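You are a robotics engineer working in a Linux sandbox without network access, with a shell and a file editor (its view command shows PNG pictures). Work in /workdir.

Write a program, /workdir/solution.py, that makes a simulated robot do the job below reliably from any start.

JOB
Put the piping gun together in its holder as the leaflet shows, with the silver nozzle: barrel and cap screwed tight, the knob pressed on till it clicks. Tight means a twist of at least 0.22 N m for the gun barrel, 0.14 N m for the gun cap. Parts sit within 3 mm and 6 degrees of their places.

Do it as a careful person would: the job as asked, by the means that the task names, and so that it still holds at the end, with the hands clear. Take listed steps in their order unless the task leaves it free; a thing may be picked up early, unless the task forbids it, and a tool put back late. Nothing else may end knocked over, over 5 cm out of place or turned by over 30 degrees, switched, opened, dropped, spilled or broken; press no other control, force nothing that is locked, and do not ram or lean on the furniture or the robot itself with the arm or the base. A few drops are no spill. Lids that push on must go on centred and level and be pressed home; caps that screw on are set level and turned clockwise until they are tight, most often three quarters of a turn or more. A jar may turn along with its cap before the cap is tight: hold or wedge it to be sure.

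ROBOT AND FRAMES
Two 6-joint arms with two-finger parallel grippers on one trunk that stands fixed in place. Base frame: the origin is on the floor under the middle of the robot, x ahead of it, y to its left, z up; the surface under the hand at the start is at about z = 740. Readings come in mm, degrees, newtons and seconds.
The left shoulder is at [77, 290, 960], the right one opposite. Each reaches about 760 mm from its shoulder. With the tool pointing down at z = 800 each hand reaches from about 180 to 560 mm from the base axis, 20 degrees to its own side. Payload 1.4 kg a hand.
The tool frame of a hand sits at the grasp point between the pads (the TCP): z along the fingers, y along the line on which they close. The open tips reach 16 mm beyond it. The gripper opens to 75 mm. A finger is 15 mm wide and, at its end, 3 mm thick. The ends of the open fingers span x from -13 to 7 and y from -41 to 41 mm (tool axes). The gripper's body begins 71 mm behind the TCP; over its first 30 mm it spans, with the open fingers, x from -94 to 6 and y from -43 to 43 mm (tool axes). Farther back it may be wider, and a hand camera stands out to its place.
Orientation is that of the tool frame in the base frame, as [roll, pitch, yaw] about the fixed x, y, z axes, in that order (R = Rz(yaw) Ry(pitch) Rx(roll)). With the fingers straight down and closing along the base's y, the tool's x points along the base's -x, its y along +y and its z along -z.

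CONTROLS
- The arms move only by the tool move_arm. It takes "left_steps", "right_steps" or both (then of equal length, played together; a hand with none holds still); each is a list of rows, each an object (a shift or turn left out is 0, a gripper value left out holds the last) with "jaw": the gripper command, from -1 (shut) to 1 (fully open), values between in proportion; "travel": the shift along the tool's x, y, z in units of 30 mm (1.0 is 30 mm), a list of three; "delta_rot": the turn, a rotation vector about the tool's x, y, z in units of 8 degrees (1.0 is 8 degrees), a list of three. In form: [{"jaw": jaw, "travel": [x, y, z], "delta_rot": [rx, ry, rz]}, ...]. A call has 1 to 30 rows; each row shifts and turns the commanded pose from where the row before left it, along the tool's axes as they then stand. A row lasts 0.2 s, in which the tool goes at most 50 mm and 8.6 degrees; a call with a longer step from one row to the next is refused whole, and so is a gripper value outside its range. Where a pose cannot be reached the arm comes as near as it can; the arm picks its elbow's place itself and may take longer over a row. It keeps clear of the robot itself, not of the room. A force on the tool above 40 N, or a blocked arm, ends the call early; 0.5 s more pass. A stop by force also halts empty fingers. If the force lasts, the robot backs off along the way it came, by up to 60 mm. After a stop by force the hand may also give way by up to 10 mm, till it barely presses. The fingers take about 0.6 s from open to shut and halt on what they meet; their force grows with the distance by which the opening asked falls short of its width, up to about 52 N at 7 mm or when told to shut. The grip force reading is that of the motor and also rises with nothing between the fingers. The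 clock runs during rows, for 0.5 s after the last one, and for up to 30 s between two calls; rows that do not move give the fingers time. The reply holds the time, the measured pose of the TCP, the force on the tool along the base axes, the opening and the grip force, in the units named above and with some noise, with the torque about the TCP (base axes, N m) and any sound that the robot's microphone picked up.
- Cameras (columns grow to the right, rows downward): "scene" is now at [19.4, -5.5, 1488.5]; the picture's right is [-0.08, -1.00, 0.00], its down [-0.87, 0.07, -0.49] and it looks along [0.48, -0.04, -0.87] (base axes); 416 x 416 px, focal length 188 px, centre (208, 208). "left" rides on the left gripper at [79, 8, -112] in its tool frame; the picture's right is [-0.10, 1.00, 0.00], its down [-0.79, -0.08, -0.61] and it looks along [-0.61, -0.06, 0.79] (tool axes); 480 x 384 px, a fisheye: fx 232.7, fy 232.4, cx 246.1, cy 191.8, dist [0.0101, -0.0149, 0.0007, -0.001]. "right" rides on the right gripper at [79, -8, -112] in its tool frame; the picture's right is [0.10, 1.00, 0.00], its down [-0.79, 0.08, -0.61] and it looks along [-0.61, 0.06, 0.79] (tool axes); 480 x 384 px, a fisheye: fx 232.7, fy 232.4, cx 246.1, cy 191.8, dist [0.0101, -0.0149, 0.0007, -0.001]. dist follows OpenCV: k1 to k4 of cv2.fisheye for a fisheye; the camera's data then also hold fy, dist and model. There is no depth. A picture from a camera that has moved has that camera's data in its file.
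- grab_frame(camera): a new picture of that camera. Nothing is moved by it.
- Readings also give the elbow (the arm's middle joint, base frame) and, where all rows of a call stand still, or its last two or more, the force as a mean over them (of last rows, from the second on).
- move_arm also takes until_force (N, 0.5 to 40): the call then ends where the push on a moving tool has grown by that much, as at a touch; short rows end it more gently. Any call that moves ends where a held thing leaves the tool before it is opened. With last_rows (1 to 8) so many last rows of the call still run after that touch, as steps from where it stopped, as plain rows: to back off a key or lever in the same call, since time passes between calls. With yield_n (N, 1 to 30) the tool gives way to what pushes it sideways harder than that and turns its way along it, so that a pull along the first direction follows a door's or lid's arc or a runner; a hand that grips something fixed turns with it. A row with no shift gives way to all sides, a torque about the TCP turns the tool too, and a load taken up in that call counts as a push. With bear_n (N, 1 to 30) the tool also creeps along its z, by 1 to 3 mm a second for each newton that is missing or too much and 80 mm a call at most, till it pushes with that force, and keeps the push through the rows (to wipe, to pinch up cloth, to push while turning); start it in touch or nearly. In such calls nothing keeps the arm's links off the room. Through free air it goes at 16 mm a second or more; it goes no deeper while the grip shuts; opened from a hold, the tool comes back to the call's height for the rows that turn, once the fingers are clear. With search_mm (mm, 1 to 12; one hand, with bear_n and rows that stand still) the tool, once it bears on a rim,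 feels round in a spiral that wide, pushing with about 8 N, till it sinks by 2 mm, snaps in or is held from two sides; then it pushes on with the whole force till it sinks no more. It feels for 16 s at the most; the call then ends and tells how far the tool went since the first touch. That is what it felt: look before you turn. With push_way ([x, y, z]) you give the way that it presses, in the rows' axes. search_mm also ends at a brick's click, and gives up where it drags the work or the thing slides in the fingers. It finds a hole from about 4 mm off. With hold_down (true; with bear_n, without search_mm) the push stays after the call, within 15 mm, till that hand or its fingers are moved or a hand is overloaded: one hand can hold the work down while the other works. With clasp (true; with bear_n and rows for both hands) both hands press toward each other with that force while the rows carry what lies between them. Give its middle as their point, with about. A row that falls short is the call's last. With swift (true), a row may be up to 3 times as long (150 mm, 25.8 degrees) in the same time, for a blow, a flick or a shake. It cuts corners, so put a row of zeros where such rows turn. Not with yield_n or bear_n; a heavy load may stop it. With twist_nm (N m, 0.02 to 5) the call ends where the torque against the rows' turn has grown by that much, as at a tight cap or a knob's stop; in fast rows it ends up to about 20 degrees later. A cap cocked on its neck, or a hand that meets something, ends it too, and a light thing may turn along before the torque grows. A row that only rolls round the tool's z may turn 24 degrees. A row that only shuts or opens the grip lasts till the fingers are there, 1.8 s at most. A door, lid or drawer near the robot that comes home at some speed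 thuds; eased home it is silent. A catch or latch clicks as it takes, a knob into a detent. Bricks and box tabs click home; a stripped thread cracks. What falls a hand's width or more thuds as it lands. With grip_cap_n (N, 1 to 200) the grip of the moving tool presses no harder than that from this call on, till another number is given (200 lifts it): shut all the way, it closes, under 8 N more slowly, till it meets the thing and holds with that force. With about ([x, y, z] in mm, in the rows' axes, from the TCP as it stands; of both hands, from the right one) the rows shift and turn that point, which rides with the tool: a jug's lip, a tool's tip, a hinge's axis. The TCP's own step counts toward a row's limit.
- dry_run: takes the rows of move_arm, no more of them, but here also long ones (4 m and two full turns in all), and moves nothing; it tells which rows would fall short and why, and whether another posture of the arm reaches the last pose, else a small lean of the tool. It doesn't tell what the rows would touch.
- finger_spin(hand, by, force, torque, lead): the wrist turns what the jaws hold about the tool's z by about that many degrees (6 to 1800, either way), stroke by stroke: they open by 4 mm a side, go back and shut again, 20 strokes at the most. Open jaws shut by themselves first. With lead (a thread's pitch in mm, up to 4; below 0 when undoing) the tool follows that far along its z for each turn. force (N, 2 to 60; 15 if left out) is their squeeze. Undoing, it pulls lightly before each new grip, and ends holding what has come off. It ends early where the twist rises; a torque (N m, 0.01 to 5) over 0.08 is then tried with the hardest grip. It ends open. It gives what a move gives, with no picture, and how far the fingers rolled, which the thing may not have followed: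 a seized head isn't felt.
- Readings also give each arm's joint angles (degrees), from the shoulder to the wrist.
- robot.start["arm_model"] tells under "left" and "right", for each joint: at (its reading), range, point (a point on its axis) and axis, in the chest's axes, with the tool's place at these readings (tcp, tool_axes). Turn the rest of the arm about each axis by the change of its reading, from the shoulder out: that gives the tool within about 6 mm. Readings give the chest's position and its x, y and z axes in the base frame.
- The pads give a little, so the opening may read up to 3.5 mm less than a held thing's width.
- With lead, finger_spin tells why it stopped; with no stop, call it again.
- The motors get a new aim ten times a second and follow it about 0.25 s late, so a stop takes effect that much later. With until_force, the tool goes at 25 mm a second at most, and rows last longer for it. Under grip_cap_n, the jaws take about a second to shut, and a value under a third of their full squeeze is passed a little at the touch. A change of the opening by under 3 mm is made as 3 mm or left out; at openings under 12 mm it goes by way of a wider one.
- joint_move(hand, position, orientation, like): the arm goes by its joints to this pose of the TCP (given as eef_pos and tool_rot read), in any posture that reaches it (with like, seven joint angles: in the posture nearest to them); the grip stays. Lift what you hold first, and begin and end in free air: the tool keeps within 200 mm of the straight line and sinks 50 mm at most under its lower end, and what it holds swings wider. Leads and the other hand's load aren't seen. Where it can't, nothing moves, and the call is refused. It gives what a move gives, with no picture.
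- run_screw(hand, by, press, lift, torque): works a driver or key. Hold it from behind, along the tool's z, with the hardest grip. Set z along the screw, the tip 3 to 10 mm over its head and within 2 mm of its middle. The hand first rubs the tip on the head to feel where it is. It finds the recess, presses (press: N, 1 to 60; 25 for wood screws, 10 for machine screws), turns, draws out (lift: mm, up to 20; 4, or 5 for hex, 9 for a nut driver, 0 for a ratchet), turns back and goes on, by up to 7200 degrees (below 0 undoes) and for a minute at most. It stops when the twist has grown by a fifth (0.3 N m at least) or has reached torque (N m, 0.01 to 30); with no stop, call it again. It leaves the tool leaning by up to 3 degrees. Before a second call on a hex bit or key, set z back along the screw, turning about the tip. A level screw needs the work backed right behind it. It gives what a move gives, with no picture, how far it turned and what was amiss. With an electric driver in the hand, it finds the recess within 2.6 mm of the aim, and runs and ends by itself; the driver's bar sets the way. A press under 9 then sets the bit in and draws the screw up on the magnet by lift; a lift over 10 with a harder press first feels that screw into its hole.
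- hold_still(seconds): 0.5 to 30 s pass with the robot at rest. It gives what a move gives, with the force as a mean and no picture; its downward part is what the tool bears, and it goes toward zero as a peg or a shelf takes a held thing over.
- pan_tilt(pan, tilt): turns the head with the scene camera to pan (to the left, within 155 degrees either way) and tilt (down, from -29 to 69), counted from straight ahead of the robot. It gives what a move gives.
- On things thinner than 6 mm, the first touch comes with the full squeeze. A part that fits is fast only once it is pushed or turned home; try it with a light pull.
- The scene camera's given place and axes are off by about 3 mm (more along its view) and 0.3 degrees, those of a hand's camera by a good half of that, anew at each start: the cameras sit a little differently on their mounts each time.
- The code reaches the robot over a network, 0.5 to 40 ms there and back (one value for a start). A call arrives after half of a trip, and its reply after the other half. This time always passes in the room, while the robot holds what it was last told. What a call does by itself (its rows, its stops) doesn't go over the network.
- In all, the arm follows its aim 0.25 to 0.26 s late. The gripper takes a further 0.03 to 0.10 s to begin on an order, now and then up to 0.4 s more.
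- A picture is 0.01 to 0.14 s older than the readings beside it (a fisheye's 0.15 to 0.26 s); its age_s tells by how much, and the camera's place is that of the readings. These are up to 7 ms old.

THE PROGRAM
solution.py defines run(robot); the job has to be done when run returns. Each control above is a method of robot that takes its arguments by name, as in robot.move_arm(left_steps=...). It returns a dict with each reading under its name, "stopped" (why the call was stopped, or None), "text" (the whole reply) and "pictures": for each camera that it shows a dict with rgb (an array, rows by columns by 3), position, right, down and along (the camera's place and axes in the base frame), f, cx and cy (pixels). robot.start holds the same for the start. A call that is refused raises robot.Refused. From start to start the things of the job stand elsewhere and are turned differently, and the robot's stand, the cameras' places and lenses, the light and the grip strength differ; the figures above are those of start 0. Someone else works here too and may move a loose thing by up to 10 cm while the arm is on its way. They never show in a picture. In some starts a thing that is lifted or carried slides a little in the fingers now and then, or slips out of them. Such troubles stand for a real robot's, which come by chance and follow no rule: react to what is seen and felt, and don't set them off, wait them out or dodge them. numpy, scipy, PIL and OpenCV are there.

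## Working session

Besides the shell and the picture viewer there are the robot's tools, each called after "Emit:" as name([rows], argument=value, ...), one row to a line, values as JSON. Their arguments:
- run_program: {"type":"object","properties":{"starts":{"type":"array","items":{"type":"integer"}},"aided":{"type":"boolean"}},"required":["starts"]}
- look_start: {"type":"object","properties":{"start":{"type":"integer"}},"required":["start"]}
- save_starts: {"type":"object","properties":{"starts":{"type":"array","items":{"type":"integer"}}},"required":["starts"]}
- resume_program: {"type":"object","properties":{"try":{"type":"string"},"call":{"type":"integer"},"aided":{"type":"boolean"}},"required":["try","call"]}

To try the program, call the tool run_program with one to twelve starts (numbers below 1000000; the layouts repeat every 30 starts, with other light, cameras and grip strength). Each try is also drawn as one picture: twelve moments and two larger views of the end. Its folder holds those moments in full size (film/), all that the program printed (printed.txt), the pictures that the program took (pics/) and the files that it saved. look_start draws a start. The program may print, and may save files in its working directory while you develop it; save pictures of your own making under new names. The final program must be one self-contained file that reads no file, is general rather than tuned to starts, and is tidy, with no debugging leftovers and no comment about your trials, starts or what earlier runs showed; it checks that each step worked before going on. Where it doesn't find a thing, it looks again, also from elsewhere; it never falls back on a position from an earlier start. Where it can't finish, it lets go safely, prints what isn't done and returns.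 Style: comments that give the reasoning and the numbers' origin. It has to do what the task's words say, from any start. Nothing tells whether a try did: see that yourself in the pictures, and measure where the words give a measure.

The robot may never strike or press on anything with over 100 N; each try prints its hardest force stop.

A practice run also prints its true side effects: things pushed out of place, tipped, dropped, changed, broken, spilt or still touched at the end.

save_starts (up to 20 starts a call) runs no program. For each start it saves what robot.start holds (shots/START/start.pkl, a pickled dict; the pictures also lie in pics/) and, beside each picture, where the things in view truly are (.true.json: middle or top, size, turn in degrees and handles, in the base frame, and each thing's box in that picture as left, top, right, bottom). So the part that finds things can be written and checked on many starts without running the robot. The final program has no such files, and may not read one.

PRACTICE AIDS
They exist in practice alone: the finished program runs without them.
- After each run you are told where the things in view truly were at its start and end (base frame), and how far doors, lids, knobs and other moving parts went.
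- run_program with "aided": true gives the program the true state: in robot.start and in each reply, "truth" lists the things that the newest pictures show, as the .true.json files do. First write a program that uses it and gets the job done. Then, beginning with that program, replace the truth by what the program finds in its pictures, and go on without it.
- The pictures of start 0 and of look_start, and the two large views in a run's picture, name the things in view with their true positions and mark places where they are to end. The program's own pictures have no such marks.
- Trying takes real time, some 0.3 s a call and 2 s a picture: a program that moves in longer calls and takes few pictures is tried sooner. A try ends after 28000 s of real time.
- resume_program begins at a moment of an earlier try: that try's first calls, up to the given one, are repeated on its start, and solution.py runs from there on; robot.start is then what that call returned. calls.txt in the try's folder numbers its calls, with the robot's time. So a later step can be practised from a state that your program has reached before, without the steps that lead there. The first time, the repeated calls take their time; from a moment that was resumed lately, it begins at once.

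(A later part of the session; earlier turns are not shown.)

```bash
cd /workdir && cat src/70_bench.py && sed -n 1,300p src/80_job.py
```

```text
# ---------------------------------------------------------------- free space

# Balls (x, y, z, radius) in the tool's frame. A finger's y counts outward from its pad.
FINGER_BALLS = np.array([(6, 1.5, 15, 1.5), (-1, 1.5, 15, 1.5), (3, 2, 6, 4), (-7, 2, 5, 4),
                         (1, 3, -6, 6), (-14, 3, -6, 6), (-1, 5, -22, 8), (-23, 5, -22, 9),
                         (-5, 11, -48, 13), (-26, 11, -46, 13), (-46, 11, -56, 13),
                         (-78, 10, -68, 14)], float)
BODY_BALLS = np.array([(x, y, -87, 18) for x in (-78, -55, -33, -10) for y in (-27, 0, 27)]
                      + [(-84, y, -72, 17) for y in (-28, 0, 28)]
                      + [(-44, 0, z, 47) for z in (-125, -165, -205)]
                      + [(20, 0, -130, 22), (52, 0, -128, 20)], float)
CAMERA_RADIUS = 24
# The forearm, and the motor that juts out from the wrist, by the link whose frame they are in.
ARM_BALLS = {2: np.array([(x, 0, 60, 45) for x in (105, 175, 245)]), 3: np.array([(68, 0, -74, 50)])}
# The robot's own body: the head's mast, and the slab on which the arms stand.
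MAST, SLAB = (shift(0, 0, 1120), (40, 40, 380), True), (shift(0, 0, 825), (175, 425, 25), False)
UPPER_ARM_RADIUS = 44
# The hand as dry_run keeps it off the upper arm and the slab's core: as though wide open, 4 mm to spare.
CORE = SLAB[0], (150, 425, 25), False
GUARD = np.array([(x, s * y, z, r) for s in (-1, 1) for x, y, z, r in (
    (0, 38, 8, 24), (-15, 30, -33, 45), (-3, 47, -53, 33), (-83, 51, -60, 33), (-47, 36, -55, 45),
    (-44, 0, -98, 63), (-44, 0, -165, 55), (88, 0, -121, 30))], float)


def finger_balls(width):
    return np.vstack([(FINGER_BALLS + [0, width / 2, 0, 0]) * [1, s, 1, 1] for s in (-1, 1)])


def distance_from(points, pose, half, is_round):
    """From a box or an upright cylinder; below 0 inside it."""
    P = np.abs(carry(inverse(pose), points))
    if is_round:
        P[..., 0], P[..., 1] = np.hypot(P[..., 0], P[..., 1]), 0
    return norm(np.maximum(P - half, 0)) + np.minimum((P - half).max(-1), 0)


class Bench:
    """Where things are: the known ones by name and pose, all else as two maps of covered ground."""

    def __init__(self):
        self.places = {}
        self.open_cells = None       # cells of the map on which a part may lie
        self.tall = None             # cells that something tall covers
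        self.foreign = np.zeros(MAP_SIZE, bool)      # cells next to the mill's small parts
        self.clutter = []            # (distance to the nearest covered cell, height)
        self.rng = np.random.default_rng(0)

    def map_table(self, top, covered):
        # Only the leaflets and the mill's body are over 130 mm across both ways.
        tall = cv2.morphologyEx(covered.astype(np.uint8), cv2.MORPH_OPEN, np.ones((33, 33)))
        self.tall = ndimage.binary_dilation(tall, iterations=4) & covered
        self.open_cells = top & ~self.tall

    def map_clutter(self, low):
        # The nozzle block and the mill's small parts are some 40 mm high, the leaflets 270.
        self.clutter = [(ndimage.distance_transform_edt(~cells) * MAP_CELL, TABLE + height)
                        for cells, height in ((low, 42), (self.tall, 270)) if cells.any()]

    def fence_off(self):
        """What lies far out to begin with is the mill's, whose crank could pass for a fallen nozzle."""
        far = norm(map_cells() - self.places["holder"][:2, 3]) > 410
        for aside, _ in self.clutter:
            self.foreign |= far & (aside < 40)

    def free_spots(self, name, wanted):
        """Three bare places of the table, well apart and as near as may be to the wanted one."""
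        spots = map_cells()[ndimage.binary_erosion(self.open_cells, iterations=18)]
        room = self.gaps(np.c_[spots, np.full(len(spots), TABLE + 10)], name) - length_of(name) / 2
        merit = np.minimum(room, 80) - norm(spots - wanted) / 5
        found = []
        for _ in range(3):
            found.append(spots[merit.argmax()])
            merit[norm(spots - found[-1]) < 70] = -np.inf
        return found

    def distances(self, points):
        """name: the distance of each point from that thing."""
        found = {"table": points[..., 2] - TABLE}
        for k, (aside, top) in enumerate(self.clutter):
            found[k] = np.hypot(on_map(aside, points), np.maximum(points[..., 2] - top, 0))
        blocks = [(name, pose @ shift(centre), half, is_round) for name, pose in self.places.items()
                  for centre, half, is_round in SHAPES[name].blocks]
        for name, *block in blocks + [("robot", *MAST), ("robot", *SLAB)]:
            found[name] = np.minimum(found.get(name, np.inf), distance_from(points, *block))
        return found

    def gaps(self, points, name):
        """The distance of each point from all that stands on the table but the named part."""
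        return np.min([d for n, d in self.distances(points).items() if n not in (name, "table")], 0)

    def view_gap(self, eyes, target, name):
        """By how much the lines of sight to a point clear all but the named part."""
        return self.gaps(np.linspace(eyes, target, 24)[:-4], name).min(0)

    def room(self, arm, q, width, near=(), load=None):
        """The arm's clearance in each posture. Fingers and load may touch the things in near."""
        frames = arm.model.links(q)
        close = [finger_balls(width)]
        if load is not None:
            name, held = load
            for centre, (r, _, h), _ in SHAPES[name].blocks:
                for z in np.linspace(-h, h, int(h / 10) + 2):
                    ring = np.c_[hexagon(r * np.sqrt(3)), np.full(6, z)] + centre
                    close.append(np.c_[carry(held, ring), np.full(6, 2)])
        close = np.vstack(close)
        balls = np.vstack([close, BODY_BALLS, [*carry(arm.model.mount, -10 * Z), CAMERA_RADIUS]])
        groups = {-1: balls, **ARM_BALLS}
        points = np.concatenate([carry(frames[k], group[:, :3]) for k, group in groups.items()], -2)
        radii = np.vstack(list(groups.values()))[:, 3]
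        gaps = [(distance - radii)[..., len(close) if name in near else 0:]
                for name, distance in self.distances(points).items()]
        # The robot keeps clear of itself by its own readings, which want only a quarter of the margin.
        frames = links(arm.side, q)
        own = carry(inverse(frames[1]) @ frames[-1], GUARD[:, :3])
        own[..., 2] -= np.clip(own[..., 2], 0, UPPER_ARM)
        own = np.minimum(norm(own) - UPPER_ARM_RADIUS,
                         distance_from(carry(frames[-1], GUARD[:, :3]), *CORE))
        return np.min([gap.min(-1) for gap in gaps + [4 * (own - GUARD[:, 3])]], 0)

    def costs(self, arm, tools, rise, width, near=(), load=None, least=2):
        """How awkward it is to work at each of these poses, coming down by rise; inf if impossible."""
        q = np.array([arm.model.angles(shift(0, 0, z) @ tools)
                      for z in np.linspace(0, rise, int(np.ceil(rise / 30)) + 1)])
        reach, cost = joint_room(q).min(0), np.full(len(tools), np.inf)
        ok = reach > 3
        if ok.any():
            q = q[:, ok]
            room = self.room(arm, q, width, near, load).min(0)
            cost[ok] = np.where(room < least, np.inf,
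                                2 * ramp(reach[ok], 18, 3) ** 2 + 4 * ramp(room, least + 22, least) ** 2
                                + (q[0, :, 5] / 90) ** 2 + ((q[0, :, 4] - 90) / 45) ** 2
                                + ramp(q[0, :, 0], 30, 70)       # reaching across the robot's middle
                                + sum(2 * ramp(norm(q[0] - bad), 30, 10) for bad in arm.mishaps))
        return cost

    def route(self, arm, goal, width):
        """Postures that lead to the goal with room to spare: the shortest way over a random roadmap."""
        load = (arm.holds, arm.held) if arm.holds else None
        ends = np.array([arm.q, goal])
        tools, ends_room = arm.model.tool(ends), self.room(arm, ends, width, load=load)
        # Stops on the way: above or behind either end, drawn in from it toward the shoulder, and
        # between the two with the arm raised.
        rng = self.rng
        rise = rng.uniform(10, 150, (40, 1, 1))
        inward = (SHOULDER * [1, arm.side, 1] - tools[:, :3, 3]) * (1, 1, 0)
        drawn = shift(rng.uniform(0, .5, (20, 1, 1)) * inward + rng.uniform(0, 90, (20, 1, 1)) * Z) @ tools
        lifted = (shift(rise * Z) @ tools @ shift(-rise * Z * rng.uniform(0, 2, (40, 1, 1)) ** 2)
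                  @ turn(1, -rise[..., 0] * rng.uniform(0, .15, (40, 1))))
        between = ends[0] + rng.uniform(-.1, 1.1, (120, 1)) * (goal - ends[0]) + rng.uniform(
            0, 1, (120, 1)) * rng.normal((0, -20, -5, 0, 0, 0), (10, 10, 14, 18, 12, 12), (120, 6))
        near_ends = arm.model.angles(np.vstack([shift(rise[:8] * Z) @ tools, lifted, drawn]))
        stops = np.vstack([near_ends.reshape(-1, 6), between])
        stops = stops[joint_room(stops) > 2]

        for margin, slope, tries in ((25, .25, 250), (12, .1, 500), (4, 0, 2500)):
            def is_free(q):
                # Near an end that has less room than the margin, as much as it has will do.
                away = norm(arm.model.tool(q)[:, None, :3, 3] - tools[:, :3, 3])
                need = np.minimum((ends_room - 1 + slope * away).min(-1), margin)
                return self.room(arm, q, width, load=load) >= need

            nodes = np.vstack([ends, stops[is_free(stops)]])
            length = norm((nodes[:, None] - nodes) * (1, 1, 1, .8, .6, .5)) + 12    # 12 for a halt
            tested = set()
            for _ in range(tries):
                total, before = csgraph.dijkstra(length, indices=1, return_predecessors=True)
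                if total[0] > 1e4:
                    break
                path = [0]
                while path[-1] != 1:
                    path.append(before[path[-1]])
                for a, b in zip(path, path[1:]):
                    count = int(np.abs(nodes[a] - nodes[b]).max() / 1.5) + 2
                    if (a, b) not in tested and not is_free(np.linspace(nodes[a], nodes[b], count)).all():
                        length[a, b] = length[b, a] = 1e5
                        break
                    tested.add((a, b))
                else:
                    return nodes[path[1:]]
        raise Trouble("no free way for the arm")


# ---------------------------------------------------------------- the parts

@dataclass
class Part:
    """Heights are those of its lower end over the table, from the sizes of what lies below it."""
    width: float         # between the pads
    holds: tuple         # z on the part at which it may be pinched, the best first
    clear: float         # height at which it clears the gun so far
    entry: float         # height at which its close fit begins
    rest: float          # height at which it is let go
    seat: float          # height when it is home
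    slack: float = 3.5   # by how much it may stop short of rest and still count as in
    proof: float = .33   # share of its edges that shows it to be there; less for white on white
    lifts: tuple = ()    # further holds, good only for laying it down in another way
    twist: float = 0     # N m to tighten it to: over twice what is asked, for the reading is rough


# In the leaflet's order. The nozzle is let go with the fingers over the collar and its tip at the hole.
PARTS = {
    "collar": Part(49, (21,), 58, 58, 48.7, 48.7, lifts=(10,)),
    "nozzle": Part(39, (32,), 72, 56, 52.5, 21.5, slack=9, proof=.25, lifts=(19,)),
    "barrel": Part(40, (62, 76, 45), 72, 72, 64, 55, proof=.24, lifts=(20,), twist=.5),
    "plunger": Part(12, (116,), 145, 145, 57.5, 57.5, proof=.22, lifts=(85, 55, 35)),
    "cap": Part(52, (12.5,), 193, 178, 142, 133, lifts=(7,), twist=.36),
    "sleeve": Part(23, (13,), 193, 193, 151, 151),
    "knob": Part(34, (15,), 193, 193, 184, 183.5),
}
# Parts that are open at one end: a radius inside that mouth, one on its rim, and whether it faces up.
MOUTHS = {"collar": (18, 24.5, True), "cap": (17, 23.5, False), "knob": (2, 9, False)}
SQUEEZE = 35                                     # N, for carrying
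CONE_SQUEEZE = 6                                 # N; more wedges the nozzle's cone out of the pads
NUDGE = 70                                       # mm of a push that begins 15 mm behind the part
THREAD_LEAD = 3                                  # mm a turn, on both threads
PARKED = np.array([-50., 0, 100, 70, 90, 0])     # out to the side, clear of the head's view
# Leans of the fingers against a part's axis. At 20 degrees the arm reaches farther than with the
# fingers straight down, and the hand's camera still sees the holder; a lying part needs more.
PITCHES = (20, 30, 10, 0, -15, -30, -45, -55, -65, 40, 50, 60, 70, 80, 90)


@dataclass
class Grip:
    arm: Arm
    tool: np.ndarray
    hold: float          # z on the part
    width: float         # to which the fingers open for it


def is_parked(arm):
    return np.abs(arm.q - PARKED).max() <= 3


def pinch(hold, pitch):
    """The tool's pose in a part's frame."""
    return shift(0, 0, hold) @ turn(1, -pitch) @ DOWN @ shift(-PINCH)


def width_at(name, hold):
    """Between the pads. A nozzle that stands on its flange can only be taken by its cone."""
    return 25 if name == "nozzle" and hold < 30 else PARTS[name].width


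def can_shut(name, hold, pitch):
    """Whether the fingers shut there without meeting a wider piece, such as the plunger's head."""
    width = width_at(name, hold)
    balls = finger_balls(width)
    points = carry(pinch(hold, pitch), balls[:, :3])
    return all((distance_from(points, shift(centre), half, True) > balls[:, 3] + 4).all()
               for centre, half, _ in SHAPES[name].blocks if 2 * half[0] > width + 10)


def spins(name):
    """Turns about its axis that leave a part looking the same."""
    return turn(2, np.arange(0, 360, 60 if name == "collar" else 10))


def opening(name, gap=11):
    return min(75, PARTS[name].width + 2 * gap)


def world_doubt(pose, about, *deviations):
    """A covariance given in the base's axes about a point, in the thing's own frame."""
    A = adjoint(inverse(pose) @ shift(about))
    return A @ spread(*deviations) @ A.T


def grid(reach, step, first=X, second=Y):
    d = np.arange(-reach, reach + step / 2, step)
    return shift((d[:, None, None] * first + d[:, None] * second).reshape(-1, 3))


# ---------------------------------------------------------------- looking about

class Scout:
    """Moves the arms about the bench and keeps its picture of the bench up to date."""

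    def __init__(self, robot):
        self.robot = robot
        self.arms = [Arm(robot, name) for name in SIDE]
        self.bench = Bench()
        self.places = self.bench.places
        self.done = []               # the parts that are home and fast
        self.eyes = []               # the places from which the hands have looked
        self.rng = np.random.default_rng(0)

    def missing(self):
        return [name for name in PARTS if name not in self.done]

    def home(self, z):
        return self.places["holder"] @ shift(0, 0, z)

    def off_axis(self, pose):
        return norm((pose - self.places["holder"])[:2, 3])

    # ---- moving

    def travel(self, arm, tool, width=None):
        """Takes an arm round all obstacles to a pose; the other one makes way first."""
        for other in self.arms:
            if other is not arm:
                self.park(other)
        self.move(arm, arm.model.angles(tool), width)

    def move(self, arm, goal, width=None):
        if joint_room(goal) < 0:
            raise Trouble("the pose is out of the arm's reach")
        arm.anchor()
        arm.glide(self.bench.route(arm, goal, max(arm.width, width or 0)), width=width)

    def park(self, arm):
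        if not is_parked(arm):
            self.move(arm, PARKED)

    # ---- the head's camera

    def overview(self, pan=0, tilt=56):
        self.robot.pan_tilt(pan=pan, tilt=tilt)
        return Colours(Picture(self.robot.grab_frame(camera="scene")["pictures"]["scene"]),
                       norm((map_cells() - (420, 0)) / (220, 330)) < 1)      # in front of the robot

    def first_survey(self):
        for arm in self.arms:                # nothing is known yet, but the way out is level and high
            arm.anchor()
            arm.glide([PARKED])
        for pan, tilt in ((0, 56), (15, 48), (-15, 64)):
            view = self.overview(pan, tilt)
            self.bench.map_table(*view.table_top())
            view.keep_to(self.bench.open_cells)
            found = view.candidates("holder")
            if found and found[0][0] > .6:
                break
        else:
            raise Trouble("the holder is not in sight")
        holder = view.picture.fit("holder", found[0][1], spread(3, 3, .1, .01, .01, 6), {},
                                  reaches=(1.5,) * 3).pose
        self.places["holder"] = holder = shift(*holder[:2, 3], TABLE) @ turn(2, heading(holder[:3, 0]))
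        for arm in self.arms:
            arm.model.allow_for(holder, spread(4, 4, 1, .2, .2, 1))
        self.sort_out(view)
        self.bench.fence_off()

    def survey(self):
        for arm in self.arms:
            self.park(arm)
        return self.sort_out(self.overview())

    def leave_out_gun(self, view):
        view.keep_to(self.bench.open_cells & ~self.bench.foreign)
        for name in ("holder", *self.done):
            view.seen &= ~view.outline(name, self.places[name], 3)

    def sort_out(self, view):
        """Notes where the loose parts and all other things are; gives each part's likely poses."""
        self.leave_out_gun(view)
        found = view.assign(self.missing(), self.places["holder"])
        self.places.update({name: options[0][1] for name, options in found.items()})
        covered = view.table_top()[1] & self.bench.open_cells
        for name, pose in self.places.items():
            covered &= ~Picture.lookup(view.outline(name, pose, 9), view.cell_pixels)
        self.bench.map_clutter(ndimage.binary_opening(covered, iterations=2))
        return found

    # ---- the hands' cameras

    def viewpoints(self, arm, target, spot, count, tilt=0, pitches=(-5, 45)):
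        """Tool poses with the target near a spot (mean, scatter) of the tool's frame."""
        azimuth = heading(target - SHOULDER * [1, arm.side, 1])
        yaw, pitch, roll = self.rng.uniform((-80, pitches[0], -tilt), (80, pitches[1], tilt), (count, 3)).T
        return (shift(target) @ turn(2, azimuth + yaw) @ turn(0, roll) @ turn(1, -pitch) @ DOWN
                @ shift(-np.add(spot[0], self.rng.uniform(-1, 1, (count, 3)) * spot[1])))

    def look_at(self, target, distance, name, pitches=(-25, 45), facing=Z):
        """Takes the nearer hand to where nothing but the named part blocks its view of a point.

        Gives that arm, or None if neither gets there.
        """
        options = []
        for arm in self.arms:
            tools = self.viewpoints(arm, target, ((15, 0, distance), (5, 5, 15)), 120, pitches=pitches)
            eyes = carry(tools, arm.model.mount[:3, 3])
            cost = (self.bench.costs(arm, tools, 0, 75, least=20)
                    + 4 * ramp(self.bench.view_gap(eyes, target, name), 35, 0)
                    + angle_between(eyes - target, facing) * norm(facing) / 30
                    + sum(3 * ramp(norm(eyes - eye), 110, 40) for eye in self.eyes[-2:])    # a new side
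                    + norm(target - SHOULDER * [1, arm.side, 1]) / 100)
            options.append((-cost.min(), arm, tools[cost.argmin()]))
        merit, arm, tool = best(options)
        if merit == -np.inf:
            return None
        self.travel(arm, tool, 75)
        self.eyes.append(carry(tool, arm.model.mount[:3, 3]))
        return arm

    def check_on_holder(self, arm, picture, search=False):
        """Corrects the arm's calibration, and with it the picture's pose, by the holder in it."""
        holder, start = self.places["holder"], None
        others = {**self.places, arm.holds: arm.load} if arm.holds else self.places
        if search:
            a = np.arange(-13, 13.1)
            sweep = (turn(0, a)[:, None] @ turn(1, a)).reshape(-1, 4, 4)
            start = best(picture.best_of("holder", picture.pose @ turn(2, roll) @ sweep
                                         @ inverse(picture.pose) @ holder, others)
                         for roll in (-6, -3, 0, 3, 6))[1]
        A = adjoint(inverse(holder) @ picture.pose)
        fit = picture.fit("holder", holder, 4 * A @ arm.model.camera_doubt(arm.q) @ A.T, others, start,
                          (6, 4, 3, 2, 2, 1.5) if search else (4, 3, 2, 1.5))
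        if fit.score < .38:
            return False
        A = adjoint(inverse(fit.pose) @ picture.pose)
        arm.model.learn(arm.q, holder @ inverse(fit.pose) @ picture.pose, A.T @ fit.information @ A)
        picture.pose = arm.model.camera(arm.q)[0]
        return True

    def calibrate(self, arm):
        """Looks at the holder from six sides, each the one that the arm is least sure of."""
        target, good = carry(self.places["holder"], 35 * Z), 0
        for _ in range(14):
            spot = ((5, 0, 150), (10, 10, 20)) if good == 0 else ((15, 0, 135), (30, 55, 45))
            tools = self.viewpoints(arm, target, spot, 80, tilt=20 * (good > 0))
            cost = self.bench.costs(arm, tools, 0, 75, least=45 if good < 2 else 25)
            postures = arm.model.angles(tools)
            for k in np.flatnonzero(cost < np.inf) if good else ():
                cost[k] = .3 * cost[k] - np.log(np.linalg.det(arm.model.camera_doubt(postures[k])))
            if cost.min() == np.inf:
                continue
            self.travel(arm, tools[cost.argmin()], 75)
            good += self.check_on_holder(arm, arm.look(), search=True)
            if good == 6:
                return
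        raise Trouble(f"the {arm.name} hand's camera does not make out the holder")

    def fit_at_rest(self, picture, name, guess, reach, turns=(0,), propped=False):
        """Fits a resting part, which may be off the guess by reach and by these turns."""
        middle = shift(middle_of(name, guess))
        start = best(picture.best_of(name, grid(reach, 2) @ middle @ turn(2, a) @ inverse(middle) @ guess,
                                     self.places) for a in turns)[1]
        height, tilt = (8, 8) if propped else (1.5, .6)
        doubt = world_doubt(start, middle_of(name, start), 5, 5, height, tilt, tilt, 8)
        fit = picture.fit(name, start, doubt, self.places, reaches=(6, 5, 4) * propped + (4, 3, 2, 2, 1.5))
        if name == "nozzle" and is_lying(start):     # its flanks, a third of its edges, mirror the table
            fit.score *= 1.5
        return fit

    def judge(self, view, name, guess, propped=False):
        """(Merit, fit, overlap with its colour) for one way in which a part might rest."""
        picture = view.picture
        turns = (-5, 0, 5) if is_lying(guess) else range(0, 60, 6) if name == "collar" else (0,)
        fit = self.fit_at_rest(picture, name, guess, 8, turns, propped)
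        overlap = view.match(name, fit.pose, view.tint(name), reach=1)[0]
        merit = fit.score + .5 * overlap - .12 * propped         # a freer fit always gains a little
        if name in MOUTHS:                                       # the outline hardly tells the ends apart
            inner, outer, mouth_up = MOUTHS[name]
            facing = top_toward(name, fit.pose, picture.pose[:3, 3])
            hollow = picture.hollow(fit.pose, inner, outer, length_of(name) * (facing > 0))
            merit -= .4 * ramp(abs(facing), .2, .4) * abs(hollow - ((facing > 0) == mouth_up))
        return merit, fit, overlap

    def is_neighbour(self, view, name, fit, overlap):
        """Whether another loose part that was seen at that place fits its colour or its edges better."""
        pixels = view.pixels(carry(fit.pose, skin(name)))
        rivals = [(other, pose) for other, pose in self.places.items()
                  if other != name and other in self.missing()
                  and Picture.lookup(view.outline(other, pose, 6), pixels).mean() > .5]
        return any(view.match(other, pose, view.tint(other))[0] > overlap
                   or self.fit_at_rest(view.picture, other, pose, 10).score > fit.score
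                   for other, pose in rivals)

    def recognise(self, picture, name, target):
        """The pose of a loose part near a point, if its edges, its colour and its surroundings agree."""
        view = Colours(picture, self.bench.open_cells)
        self.leave_out_gun(view)
        by_colour = [pose for _, pose in ranked(way for ways in view.patches(name, 10) for way in ways)
                     if norm(middle_of(name, pose) - target) < 80]
        pixel = picture.pixels(middle_of(name, by_colour[0]) if by_colour else target)

        def at_pixel(way):
            middle = middle_of(name, way)
            return shift(picture.on_level(pixel, middle[2]) - middle) @ way
```

```bash
cd /workdir && sed -n 300,580p src/80_job.py
```

```text
        by_edges = ranked(picture.best_of(name, grid(24, 2) @ at_pixel(way), self.places)
                          for way in resting_poses(name, 15))
        guesses = ([pose for pose in by_colour if is_lying(pose)][:4] + [pose for _, pose in by_edges[:3]]
                   + [pose for pose in by_colour if not is_lying(pose)][:4])
        options = [self.judge(view, name, guess) for guess in guesses]
        if name in MOUTHS:
            options.append(self.judge(view, name, best(options)[1].pose @ end_for_end(name)))
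        if by_colour and best(options)[1].score < .42:
            tint = view.tint(name)
            propped = ranked(view.match(name, at_pixel(way), tint) for way in propped_poses(name))
            options += [self.judge(view, name, guess, propped=True)
                        for guess in [pose for _, pose in propped[:12]] + [self.places[name]]]
        _, fit, overlap = best(options)
        if (fit.score < .3 or overlap < .4 or view.table_around(name, fit.pose) < .3
                or self.is_neighbour(view, name, fit, overlap)):
            return None
        if name != "barrel":
            return fit.pose
        (merit, pose), (other, _) = ranked(
            (end.score + picture.last_line(end.pose, self.places) / 2, end.pose)
            for end in (fit, self.fit_at_rest(picture, name, fit.pose @ end_for_end(name), 2)))
        return pose if merit - other > .06 else None

    def inspect(self, name):
        """Measures from close by where a loose part is and which way up; tells whether it is there.

        If it does not rest as the parts are laid out, two views have to agree. Of a short part that
        lies, the second has to show an end: the nozzle's mouth, else the one toward the robot.
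        """
        facing, seen = Z, False
        for look in range(5):
            guess = self.places[name]
            target = middle_of(name, guess)
            arm = self.look_at(target, 85 + .6 * length_of(name), name, facing=facing)
            pose = arm and self.recognise(arm.look(), name, target)
            if pose is None:
                if look and not seen:
                    break
                continue
            self.places[name], axis = pose, pose[:3, 2]
            agree = norm(middle_of(name, pose) - target) < 8 and angle_between(axis, guess[:3, 2]) < 15
            telling = name not in MOUTHS or abs(top_toward(name, pose, self.eyes[-1])) > .4
            if as_laid_out(name, pose) or seen and agree and telling:
                return True
            seen = True
            if is_lying(pose) and name in ("nozzle", *MOUTHS):
                facing = Z + axis * (1 if name == "nozzle" else -1.5 * np.sign(axis[0]))
        return False

    def search(self, name):
        """Likely poses of a part: by the head's camera, then by the hands' over each patch of the table."""
        last = self.places.get(name)
        for _, pose in self.survey().get(name, [])[:2]:
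            yield pose
        if last is not None and self.off_axis(last) > 40:
            yield shift(0, 0, min(0, TABLE + 20 - last[2, 3])) @ last
        for offset in ((90, 0), (60, -190), (60, 190), (-130, -190), (-130, 190), (-130, 0)):
            arm = self.look_at(self.home(0)[:3, 3] + (*offset, 0), 190, name, pitches=(-10, 20))
            if not arm:
                continue
            view = Colours(arm.look(), self.bench.open_cells)
            self.leave_out_gun(view)
            for _, pose in view.assign(self.missing(), self.places["holder"]).get(name, [])[:1]:
                yield pose

    def find(self, name):
        for pose in self.search(name):
            self.places[name] = pose
            if self.inspect(name):
                return
        raise Trouble(f"the {name} is nowhere to be seen")

    def measure_load(self, arm, picture):
        """Updates the held part's pose in the hand.

        Its weight, or a push from below, slides it up or down but hardly swings it about the pads.
        The camera cannot well tell a swing from a shift, so the fit is told as much.
        """
        name, tool = arm.holds, picture.pose @ inverse(arm.model.lens())
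        if not arm.spans(arm.span):
            raise Trouble(f"the {name} has slipped out")
        A, up = adjoint(inverse(arm.taken) @ shift(PINCH)), unit(tool[2, :3] * (1, 0, 1))
        slide = A @ np.r_[3 * up, 0, 0, 0]
        doubt = A @ spread(2.5, 1.5, 2.5, 1, 1.5, 1) @ A.T + np.outer(slide, slide)
        slid = picture.best_of(name, tool @ shift(np.outer(np.arange(-9, 9.1, 1.5), up)) @ arm.taken, {})[1]
        fits = [picture.fit(name, tool @ arm.taken, doubt, {}, start) for start in (tool @ arm.held, slid)]
        fit = max(fits, key=lambda fit: fit.score)
        if fit.score > .3:
            arm.held = inverse(tool) @ fit.pose

    def measure_on_gun(self, arm, name):
        """Looks for a part on the gun's axis; notes its pose and tells whether it is there."""
        picture, part = arm.look(), PARTS[name]
        self.check_on_holder(arm, picture)
        heights = np.arange(part.seat - 3, (part.rest if part.twist else part.seat) + 10)
        start = picture.best_of(name, self.home(0) @ shift(np.outer(heights, Z)), self.places)[1]
        fit = picture.fit(name, start, world_doubt(start, middle_of(name, start), .7, .7, 1.5, 1.5, 1.5, 3),
                          self.places, reaches=(3, 2, 2, 1.5))
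        there = fit.score > part.proof and (name != "nozzle" or picture.steel_in(self.places["collar"]))
        if there:
            self.places[name] = fit.pose
        return there

    def sits(self, name, highest):
        """Whether the part, as last measured, stands on the gun's axis no higher than that."""
        pose = self.places[name]
        return (self.off_axis(pose) < 2.5 and angle_between(pose[:3, 2], Z) < 4
                and pose[2, 3] - TABLE < highest)

    def confirm(self, name, highest, arm=None):
        """Whether pictures show it sitting so: from where the arm is, else from two other places."""
        for k in range(arm is None, 3):
            if k:
                top = PARTS[name].seat + length_of(name)
                arm = self.look_at(carry(self.home(top), -10 * Z), 80, name,
                                   pitches=(-15, 10) if name == "nozzle" else (0, 30))
            if arm and self.measure_on_gun(arm, name) and self.sits(name, highest):
                return True
        return False


# ---------------------------------------------------------------- the job

class Job(Scout):

    # ---- choosing grips

    def grips(self, name, pose, pitches, holds, least):
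        """(Cost, grip) of the best way to pinch a resting part, for each arm, lean and hold."""
        spun = pose
        if is_lying(pose) and name != "collar":
            spun = pose @ turn(2, heading(pose[2, :2]))      # so that one of the spins closes level
        for arm, pitch, (rank, hold) in product(self.arms, pitches, enumerate(holds)):
            if not can_shut(name, hold, pitch):
                continue
            tools = spun @ spins(name) @ pinch(hold, pitch)
            tools = tools[(tools[:, 2, 2] < -.45) & (np.abs(tools[:, 2, 1]) < .55)]
            if not len(tools):
                continue
            eyes = carry(tools, arm.model.mount[:3, 3]) + 18 * Z
            blind, options = ramp(self.bench.view_gap(eyes, middle_of(name, pose), name), 12, 0), []
            for gap, penalty in ((11, 0), (5, 2.5)):         # the narrow opening is for a tight spot
                # Where the tips would touch the table, they take the part a little higher.
                width = opening(name, gap)
                tips = [(x, y, 16) for x in (-2, 7) for y in (-width / 2 - 3, width / 2 + 3)]
                lift = np.maximum(0, TABLE + 2 - carry(tools, tips)[..., 2].min(1))
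                raised = shift(np.outer(lift, Z)) @ tools
                cost = self.bench.costs(arm, raised, 45, width, (name, "table"), least=least)
                cost += np.where(lift < 5, 3 * np.abs(tools[:, 2, 1]) + lift / 3 + 4 * blind, np.inf)
                grip = Grip(arm, raised[cost.argmin()], hold, width)
                options.append((-cost.min() - penalty - rank, grip))
            merit, found = best(options)
            if merit > -np.inf:
                yield -merit + abs(pitch - 20) / 35, found

    def approaches(self, arm, name, held):
        """Tool poses that hold the part at rest on the gun, and what it costs to get there."""
        part = PARTS[name]
        tools = self.home(part.rest) @ spins(name) @ inverse(held)
        cost = self.bench.costs(arm, tools, part.clear + 20 - part.rest, opening(name, 7),
                                ("holder", name, *self.done))
        # The fingers may come close to the gun, but must not land on it before the part is in.
        balls = finger_balls(part.width)
        gaps = self.bench.distances(carry(shift(0, 0, part.slack) @ tools, balls[:, :3]))
        lands = np.any([gaps[other] < balls[:, 3] for other in ("holder", *self.done)], (0, 2))
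        return tools, np.where(lands, np.inf, cost)

    def direct_grip(self, name, pose, least=2):
        """The grip that best takes a part from this pose to the gun, or None."""
        options = [(-cost - self.approaches(grip.arm, name, inverse(grip.tool) @ pose)[1].min(), grip)
                   for cost, grip in self.grips(name, pose, PITCHES, PARTS[name].holds, least)]
        return best([(-np.inf, None)] + options)[1]

    def parkings(self, arm, name, held, drop=0):
        """Poses on the table to which this grip can take the part, or to within drop; the best first."""
        ways = [(way, is_lying(way) + 9 * is_upturned(way)) for way in resting_poses(name, 30)
                if name != "nozzle" or way[2, 2] < .7]                       # its tip is no stand
        # Between its camera and its body the hand cannot quite turn an upturned part on to its side.
        ways += [(way, 4) for way in toppling_poses(name)]
        options = []
        for spot, (way, penalty) in product(self.bench.free_spots(name, (400, 170 * arm.side)), ways):
            poses = shift(*spot, 0) @ way @ turn(2, np.arange(0, 360, 10))
            poses = poses[(poses @ inverse(held))[:, 2, 2] < -.45]
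            if len(poses):
                tools = shift(0, 0, drop) @ poses @ inverse(held)
                cost = self.bench.costs(arm, tools, 45 - drop, opening(name), (name, "table"))
                cost += 6 * np.abs(tools[:, 2, 1]) + penalty
                options.append((-cost.min(), poses[cost.argmin()]))
        return [pose for merit, pose in ranked(options)[:12] if merit > -np.inf]

    def choose_grip(self, name):
        """A grip that takes the part to the gun, or else one that lays it down in a better way, or None.

        The hand's outline is drawn some 4 mm too wide, which is given up where nothing else will do.
        """
        pose, holds, spare = self.places[name], PARTS[name].holds + PARTS[name].lifts, None
        for least in (2, -4):
            grip = self.direct_grip(name, pose, least)
            if grip:
                return grip
            for _, grip in ranked((-cost, grip) for cost, grip in
                                  self.grips(name, pose, range(-165, 181, 15), holds, least))[:16]:
                poses = self.parkings(grip.arm, name, inverse(grip.tool) @ pose)
                if any(is_upturned(pose) > is_upturned(parked) or self.direct_grip(name, parked)
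                       for parked in poses):
                    return grip
                if poses and not spare:
                    spare = grip
        return spare

    def in_the_way(self, name):
        """The loose part without which this one could be taken, or None."""
        here = middle_of(name, self.places[name])
        loose = [other for other in self.places if other not in ("holder", name, *self.done)]
        for other in sorted(loose, key=lambda other: norm(middle_of(other, self.places[other]) - here))[:2]:
            pose = self.places.pop(other)
            helps = self.choose_grip(name)
            self.places[other] = pose
            if helps and self.choose_grip(other):
                return other

    def plan_nudge(self, name):
        """The arm, its pose with shut fingers behind a part, and the way that gives the part most room."""
        middle, body = middle_of(name, self.places[name]), carry(self.places[name], skin(name)[::20])
        options = [(-np.inf, None, None, None)]
        for way in turn(2, np.arange(0, 360, 15))[:, :3, 0]:
            slid = body + np.linspace(0, NUDGE - 15, 6)[:, None, None] * way
            gaps = self.bench.gaps(slid, name).min(1)
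            if gaps.min() < gaps[0] - 3 or not on_map(self.bench.open_cells, middle + 2 * NUDGE * way):
                continue
            behind = (*(middle + way * (((body - middle) @ way).min() - 15))[:2], TABLE + 7)
            for arm in self.arms:
                tools = self.viewpoints(arm, behind, ((2, 0, 16), 0), 60, tilt=15, pitches=(-40, 30))
                cost = np.max([self.bench.costs(arm, shift(k * NUDGE * way) @ tools, 45, 0, ("table", name))
                               for k in (0, .5, 1)] + [self.bench.costs(arm, tools, 45, 0, ("table",))], 0)
                options.append((gaps[-1] / 5 - cost.min(), arm, tools[cost.argmin()], way))
        return best(options)[1:]

    # ---- picking and placing

    def make_room(self, name):
        """For a part that no grip takes: lays aside another one, or else pushes it out of its corner."""
        other = self.in_the_way(name)
        if other and self.inspect(other):
            return self.put_down(self.pick(other))
        arm, tool, way = self.plan_nudge(name)
        if arm:
            self.travel(arm, shift(0, 0, 45) @ tool, 0)
            arm.slide(shift(0, 0, 8) @ tool)
            arm.settle(tool, within=2, height=2)
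            arm.push(NUDGE * way, rows=15)
            arm.push(-10 * way)
            arm.rise(45)

    def pick(self, name):
        part, grip = PARTS[name], self.choose_grip(name)
        if not grip:
            self.make_room(name)
            raise Trouble(f"the {name} was where no grip takes it")
        arm, tool = grip.arm, grip.tool
        hold = Z * carry(inverse(self.places[name]) @ tool, PINCH)
        self.travel(arm, shift(0, 0, 45) @ tool, grip.width)
        # It may be moved while the hand is on its way, so it is measured again at the last moment,
        # unless something blocks the view, as the robot's slab does close by.
        for height in (18, 0):
            picture, before = arm.look(), self.places[name]
            fits = [self.fit_at_rest(picture, name, before, reach) for reach in (0, 6)]
            fit = max(fits, key=lambda fit: fit.score)
            if fit.score > part.proof:
                self.places[name] = fit.pose
                tool = shift(carry(fit.pose, hold) - carry(before, hold)) @ tool
            elif self.bench.view_gap(picture.pose[:3, 3], middle_of(name, before), name) > 5:
                raise Trouble(f"the {name} is no longer there")
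            if height:
                arm.slide(shift(0, 0, height) @ tool)
        arm.push(arm.miss(tool, PINCH) * (.8, .8, 1) + Z, rows=4)
        arm.settle(tool, within=1, height=1.2)
        span = width_at(name, grip.hold)
        arm.close(SQUEEZE if span == part.width else CONE_SQUEEZE)
        if not arm.spans(span):
```

```bash
cd /workdir && sed -n 580,840p src/80_job.py; cat src/90_run.py; cat exp/dropgun.py
```

```text
        if not arm.spans(span):
            raise Trouble(f"the fingers have not got the {name}")
        held = inverse(arm.tool) @ self.places.pop(name)
        arm.holds, arm.span = name, span
        arm.taken = arm.held = shift(-Y * carry(held, hold)[1]) @ held     # the fingers centre it
        arm.rise(45)
        self.measure_load(arm, arm.look())
        return arm

    def let_go(self, arm):
        name = arm.holds
        arm.open(opening(name, 7))
        self.places[name], arm.holds = arm.load, None
        arm.rise(45)

    def put_down(self, arm):
        name = arm.holds
        poses = self.parkings(arm, name, arm.held) + self.parkings(arm, name, arm.held, drop=10)
        if not poses:
            raise Trouble(f"there is no place to put the {name} down")
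        pose = next((pose for pose in poses if self.direct_grip(name, pose)), poses[0])
        self.travel(arm, shift(0, 0, 45) @ pose @ inverse(arm.held))
        self.measure_load(arm, arm.look())
        arm.slide(shift(0, 0, 10) @ pose @ inverse(arm.held))
        arm.sink(pose @ inverse(arm.held), PINCH, np.inf, 2)
        self.let_go(arm)

    def tool_for(self, arm, z):
        """The tool's pose that has the held part on the gun's axis, with the least turn."""
        spin = heading((inverse(self.home(z)) @ arm.load)[:3, 0])
        if arm.holds == "collar":
            spin -= wrap(spin, 60)
        return self.home(z) @ turn(2, spin) @ inverse(arm.held)

    def take_aim(self, arm, z):
        """One picture gives both the holder and the held part, so the arm's own errors drop out."""
        for _ in range(2):
            arm.slide(self.tool_for(arm, z))
            before, picture = arm.load, arm.look()
            self.check_on_holder(arm, picture)
            self.measure_load(arm, picture)
            if norm((arm.load - before)[:2, 3]) < 2.5:
                return

    def hover(self, arm, tool):
        """Stops 4 mm short of the collar: fingers that open on its rim catch in its mouth and lift it."""
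        balls, tools = finger_balls(arm.span), shift(np.outer(np.arange(15), Z)) @ tool
        room = (self.bench.distances(carry(tools, balls[:, :3]))["collar"] - balls[:, 3]).min(1)
        tool = tools[np.minimum(room, 4).argmax()]
        arm.settle(tool, within=.8, height=1.5)
        return norm(arm.miss(tool, PINCH)[:2]) < 1.5         # the mouth's chamfer catches nearly 3 mm

    def lower(self, arm, tool):
        """Lowers the held part on to the gun; tells whether it went in as far as that pose."""
        if arm.holds == "nozzle":
            return self.hover(arm, tool)
        part, foot = PARTS[arm.holds], arm.held[:3, 3]
        for radius in (0, 2.5, 5):
            if radius:
                arm.rub(radius)
                arm.relax()
            if arm.sink(tool, foot, part.entry - part.rest - 3, 3.5) < part.slack:
                return True
            if norm(arm.miss(tool, foot)[:2]) > 4:           # it is not on the rim but beside it
                break
        return False

    def put_on(self, arm):
        name, part = arm.holds, PARTS[arm.holds]
        for either in self.arms:             # only a click from now on tells that this part is home
            either.heard = ""
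        tools, cost = self.approaches(arm, name, arm.held)
        if cost.min() == np.inf:
            self.put_down(arm)
            raise Trouble(f"the {name} has to be taken anew")
        self.travel(arm, shift(0, 0, part.clear + 20 - part.rest) @ tools[cost.argmin()])
        self.take_aim(arm, part.clear + 14)
        # If it lands on a rim, it is tried again a little off: the chamfers catch about 1.5 mm.
        # The camera is less sure of how far ahead the part is than of how far aside.
        facing = turn(2, heading(self.home(0)[:3, 3] - carry(arm.tool, arm.model.mount[:3, 3])))
        for ahead, aside in ((0, 0), (0, 0), (1.8, 0), (-1.8, 0), (0, 1.4), (0, -1.4), (3.5, 0), (-3.5, 0)):
            self.take_aim(arm, part.entry + 8)
            if self.lower(arm, shift(carry(facing, (ahead, aside, 0))) @ self.tool_for(arm, part.rest)):
                self.let_go(arm)
                return
            arm.relax()
            arm.rise(max(0, TABLE + part.entry + 8 - arm.load[2, 3]))
        arm.rise(part.clear + 12 - part.entry)
        self.put_down(arm)
        raise Trouble(f"the {name} does not go in")

    # ---- fastening

    def plan_stroke(self, name):
        """The arm, its poses 7.5 degrees apart round a part on the gun, and the one to come down to.

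        A part that screws wants the longest easy turn. The knob wants the least lean: its 18 N bend
        the wrist by a third of the lean, and from 12 degrees on the arm counts as blocked.
        """
        options, hold = [], {"barrel": 76, "cap": 11.5, "knob": 15}[name]
        for arm in self.arms:
            azimuth = heading(self.places["holder"][:3, 3] - SHOULDER * [1, arm.side, 1])
            for pitch in (15, 25, 35, 45):
                tools = (shift(self.home(PARTS[name].seat)[:3, 3])
                         @ turn(2, azimuth - np.arange(-90, 91, 7.5)) @ pinch(hold, pitch))
                cost = self.bench.costs(arm, tools, 8, opening(name), (name, *self.done))
                above = self.bench.costs(arm, tools, 40, opening(name), (name, *self.done))
                labels, count = ndimage.label(cost < 4)
                for run in (labels == k + 1 for k in range(count)):
                    if above[run].min() < np.inf:
                        gain = run.sum() - pitch / 6 if PARTS[name].twist else -pitch / 2
                        options.append((gain - above[run].min() - is_parked(arm),
                                        arm, tools[run], above[run].argmin()))
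        if not options:
            raise Trouble(f"no hand reaches the {name} on the gun")
        return best(options)[1:]

    def twist(self, arm):
        """N m against a clockwise turn: the lesser of what the motors and what their lag tell.

        Turning freely they show 0.07 N m and 0.7 degrees; a degree more takes 0.155 N m or over.
        """
        lever = (arm.tool - self.places["holder"])[:3, 3] / 1000
        felt = (arm.reading("wrist_torque") + np.cross(lever, arm.reading("contact_force")))[2]
        lag = wrap(heading(arm.tool[:3, 1]) - heading(arm.model.tool(arm.aim)[:3, 1]))
        return min(felt - .07, .155 * (lag - .7))

    def swing_round(self, start, first, last):
        """Poses from one clockwise angle about the gun's axis to another, a row apart."""
        axis = shift(self.places["holder"][:3, 3])
        angles = np.linspace(first, last, int(abs(last - first) / 7.6) + 2)[1:]
        return axis @ turn(2, -angles) @ inverse(axis) @ start

    def stroke(self, arm, name, start, sweep, step, squeeze, limit):
        """Grips and turns a part until the sweep ends or the twist passes the limit, and lets go."""
        arm.settle(start, within=1.5, height=2.5, tries=3)
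        arm.close(squeeze)
        if not arm.spans(PARTS[name].width):
            raise Trouble(f"the fingers have not got the {name}")
        angle = twist = 0
        while angle < sweep and twist < limit:
            # The hand follows the thread down and bears on it with 2 N, so that it takes.
            drop, ahead = arm.miss(start, PINCH)[2] + TRAIL, min(sweep, angle + step)
            arm.follow(shift(0, 0, -drop) @ self.swing_round(start, angle, ahead), arm.give(-2 * Z, PINCH))
            angle, twist = ahead, self.twist(arm)
        arm.open(opening(name, 8))
        return angle, twist

    def screw(self, arm, name, tools, middle):
        """Runs it down with a grip so light that the pads slip at the stop, then tightens it slowly."""
        part, sweep = PARTS[name], 7.5 * (len(tools) - 1)
        angle, left, snug = 7.5 * middle, 1.5 * 360 * (part.rest - part.seat) / THREAD_LEAD, False
        while left > 0:
            arm.follow(self.swing_round(tools[0], angle, 0))
            if snug:
                angle, twist = self.stroke(arm, name, tools[0], min(sweep, 50), 2, 45, part.twist)
            else:
                angle, twist = self.stroke(arm, name, tools[0], sweep, 15, 18, .12)
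            if snug and twist >= part.twist:
                arm.follow(self.swing_round(tools[0], angle, 7.5 * middle))
                return
            left, snug = left - angle, twist >= .12
        raise Trouble(f"the {name}'s thread does not take")

    def press(self, arm, tool):
        """Pushes the knob down the rod, 2 N harder each time, until it is heard to click."""
        arm.settle(tool, within=1, height=1.5)
        arm.close(200)
        start = arm.q
        for force in range(4, 31, 2):
            arm.play([start + arm.give(-force * Z, PINCH)] * 2)
            if any(sound in either.heard for sound in ("snap", "click") for either in self.arms):
                arm.open(opening("knob", 8))
                return
        raise Trouble("the knob does not click")

    def fasten(self, name):
        arm, tools, middle = self.plan_stroke(name)
        self.travel(arm, shift(0, 0, 40) @ tools[middle], opening(name))
        self.check_on_holder(arm, arm.look())
        arm.slide(tools[middle])
        if name == "knob":
            self.press(arm, tools[middle])
        else:
            self.screw(arm, name, tools, middle)
        arm.rise(40)
        return arm

    # ---- the steps in their order

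    def recover(self, name):
        """After a trouble: lets go of a load that is lost or already in, and takes the hands up."""
        for arm in self.arms:
            if not is_parked(arm):
                arm.mishaps.append(arm.q)
                if arm.holds:
                    arm.play([arm.q] * 3)
                    is_in = self.off_axis(arm.load) < 3 and arm.load[2, 3] < TABLE + PARTS[name].rest + 1
                    if is_in or not arm.spans(arm.span):
                        self.places[arm.holds], arm.holds = arm.load, None
                if not arm.holds:
                    arm.open(max(opening(name), arm.width + 12))
                on_gun = arm.holds and self.off_axis(arm.load) < 15
                arm.rise(max(10, TABLE + PARTS[name].clear + 20 - arm.load[2, 3]) if on_gun else 45)
                if arm.holds not in (None, name):
                    self.put_down(arm)

    def add(self, name):
        part = PARTS[name]
        loose = part.seat + 2.5 if name == "nozzle" else part.rest + 4
        arm = next((arm for arm in self.arms if arm.holds), None)
        near_gun = not arm and name in self.places and self.off_axis(self.places[name]) < 40
        if not (near_gun and self.confirm(name, loose)):     # an earlier attempt may have left it there
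            if not arm:
                self.find(name)
                arm = self.pick(name)
            self.put_on(arm)
            if not self.confirm(name, loose, arm):
                raise Trouble(f"the {name} does not sit on the gun")
        if part.twist or name == "knob":
            if not self.confirm(name, part.seat + 2.5, self.fasten(name)):
                raise Trouble(f"the {name} is not home")
        self.places[name] = self.home(part.seat)
        self.done.append(name)

    def assemble(self):
        self.first_survey()
        for arm in self.arms:
            self.calibrate(arm)
        for name in PARTS:
            for attempt in range(10):
                try:
                    if attempt:
                        self.recover(name)
                    self.add(name)
                    print(f"The {name} is in place.")
                    break
                except (Trouble, self.robot.Refused) as trouble:
                    print(f"Trouble: {trouble}.")
            else:
                raise Trouble(f"the {name} could not be fitted")

    def withdraw(self):
        for name in self.missing()[:1]:
            with suppress(Trouble, self.robot.Refused):
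                self.recover(name)
        for arm in self.arms:
            try:
                if arm.holds:
                    self.put_down(arm)
            except (Trouble, self.robot.Refused):        # then straight down, on whatever is there
                arm.sink(shift(0, 0, TABLE - arm.load[2, 3]) @ arm.tool, PINCH, np.inf, 2)
                self.let_go(arm)
        for arm in self.arms:
            self.park(arm)


def run(robot):
    job = Job(robot)
    for step in (job.assemble, job.withdraw):
        try:
            step()
        except Exception as trouble:         # whatever ends the job, the hands are to get clear
            print(f"Stopped: {trouble}.")
    left = job.missing()
    print(f"Not done: {', '.join(left)}." if left else "The piping gun is put together.")

# ======== experiment: drop each part once, close to the gun
_put_on=Job.put_on
DROPPED={'collar'}
def put_on_drop(s,arm):
    name=arm.holds
    if name in DROPPED:return _put_on(s,arm)
    DROPPED.add(name);rng=np.random.default_rng(int(abs(arm.q).sum()*1000))
    part=PARTS[name];tools,cost=s.approaches(arm,name,arm.held)
    if cost.min()==np.inf:return _put_on(s,arm)
    a=rng.uniform(0,6.28);r=rng.uniform(0,25)
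    s.travel(arm,shift(r*np.cos(a),r*np.sin(a),part.clear+20-part.rest)@tools[cost.argmin()])
    say('DROP',name,(inverse(s.places['holder'])@arm.load)[:3,3].round(),'r',r)
    arm.play([arm.aim]*4,opening(name,6),grip_cap_n=200)
    raise Trouble('test drop of the %s at %.0f'%(name,r))
Job.put_on=put_on_drop
def assemble(self):
        self.first_survey()
        for arm in self.arms:
            self.calibrate(arm)
        for name in PARTS:
            for attempt in range(5):
                try:
                    if attempt:
                        self.recover(name)
                    self.add(name)
                    print(f"The {name} is in place.")
                    break
                except (Trouble, self.robot.Refused) as trouble:
                    print(f"Trouble: {trouble}.")
            else:
                raise Trouble(f"the {name} could not be fitted")
Job.assemble=assemble


def run(robot):
    job = Job(robot)
    for step in (job.assemble, job.withdraw):
        try:
            step()
        except Exception as trouble:         # whatever ends the job, the hands are to get clear
            print(f"Stopped: {trouble}.")
    left = job.missing()
    print(f"Not done: {', '.join(left)}." if left else "The piping gun is put together.")
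```

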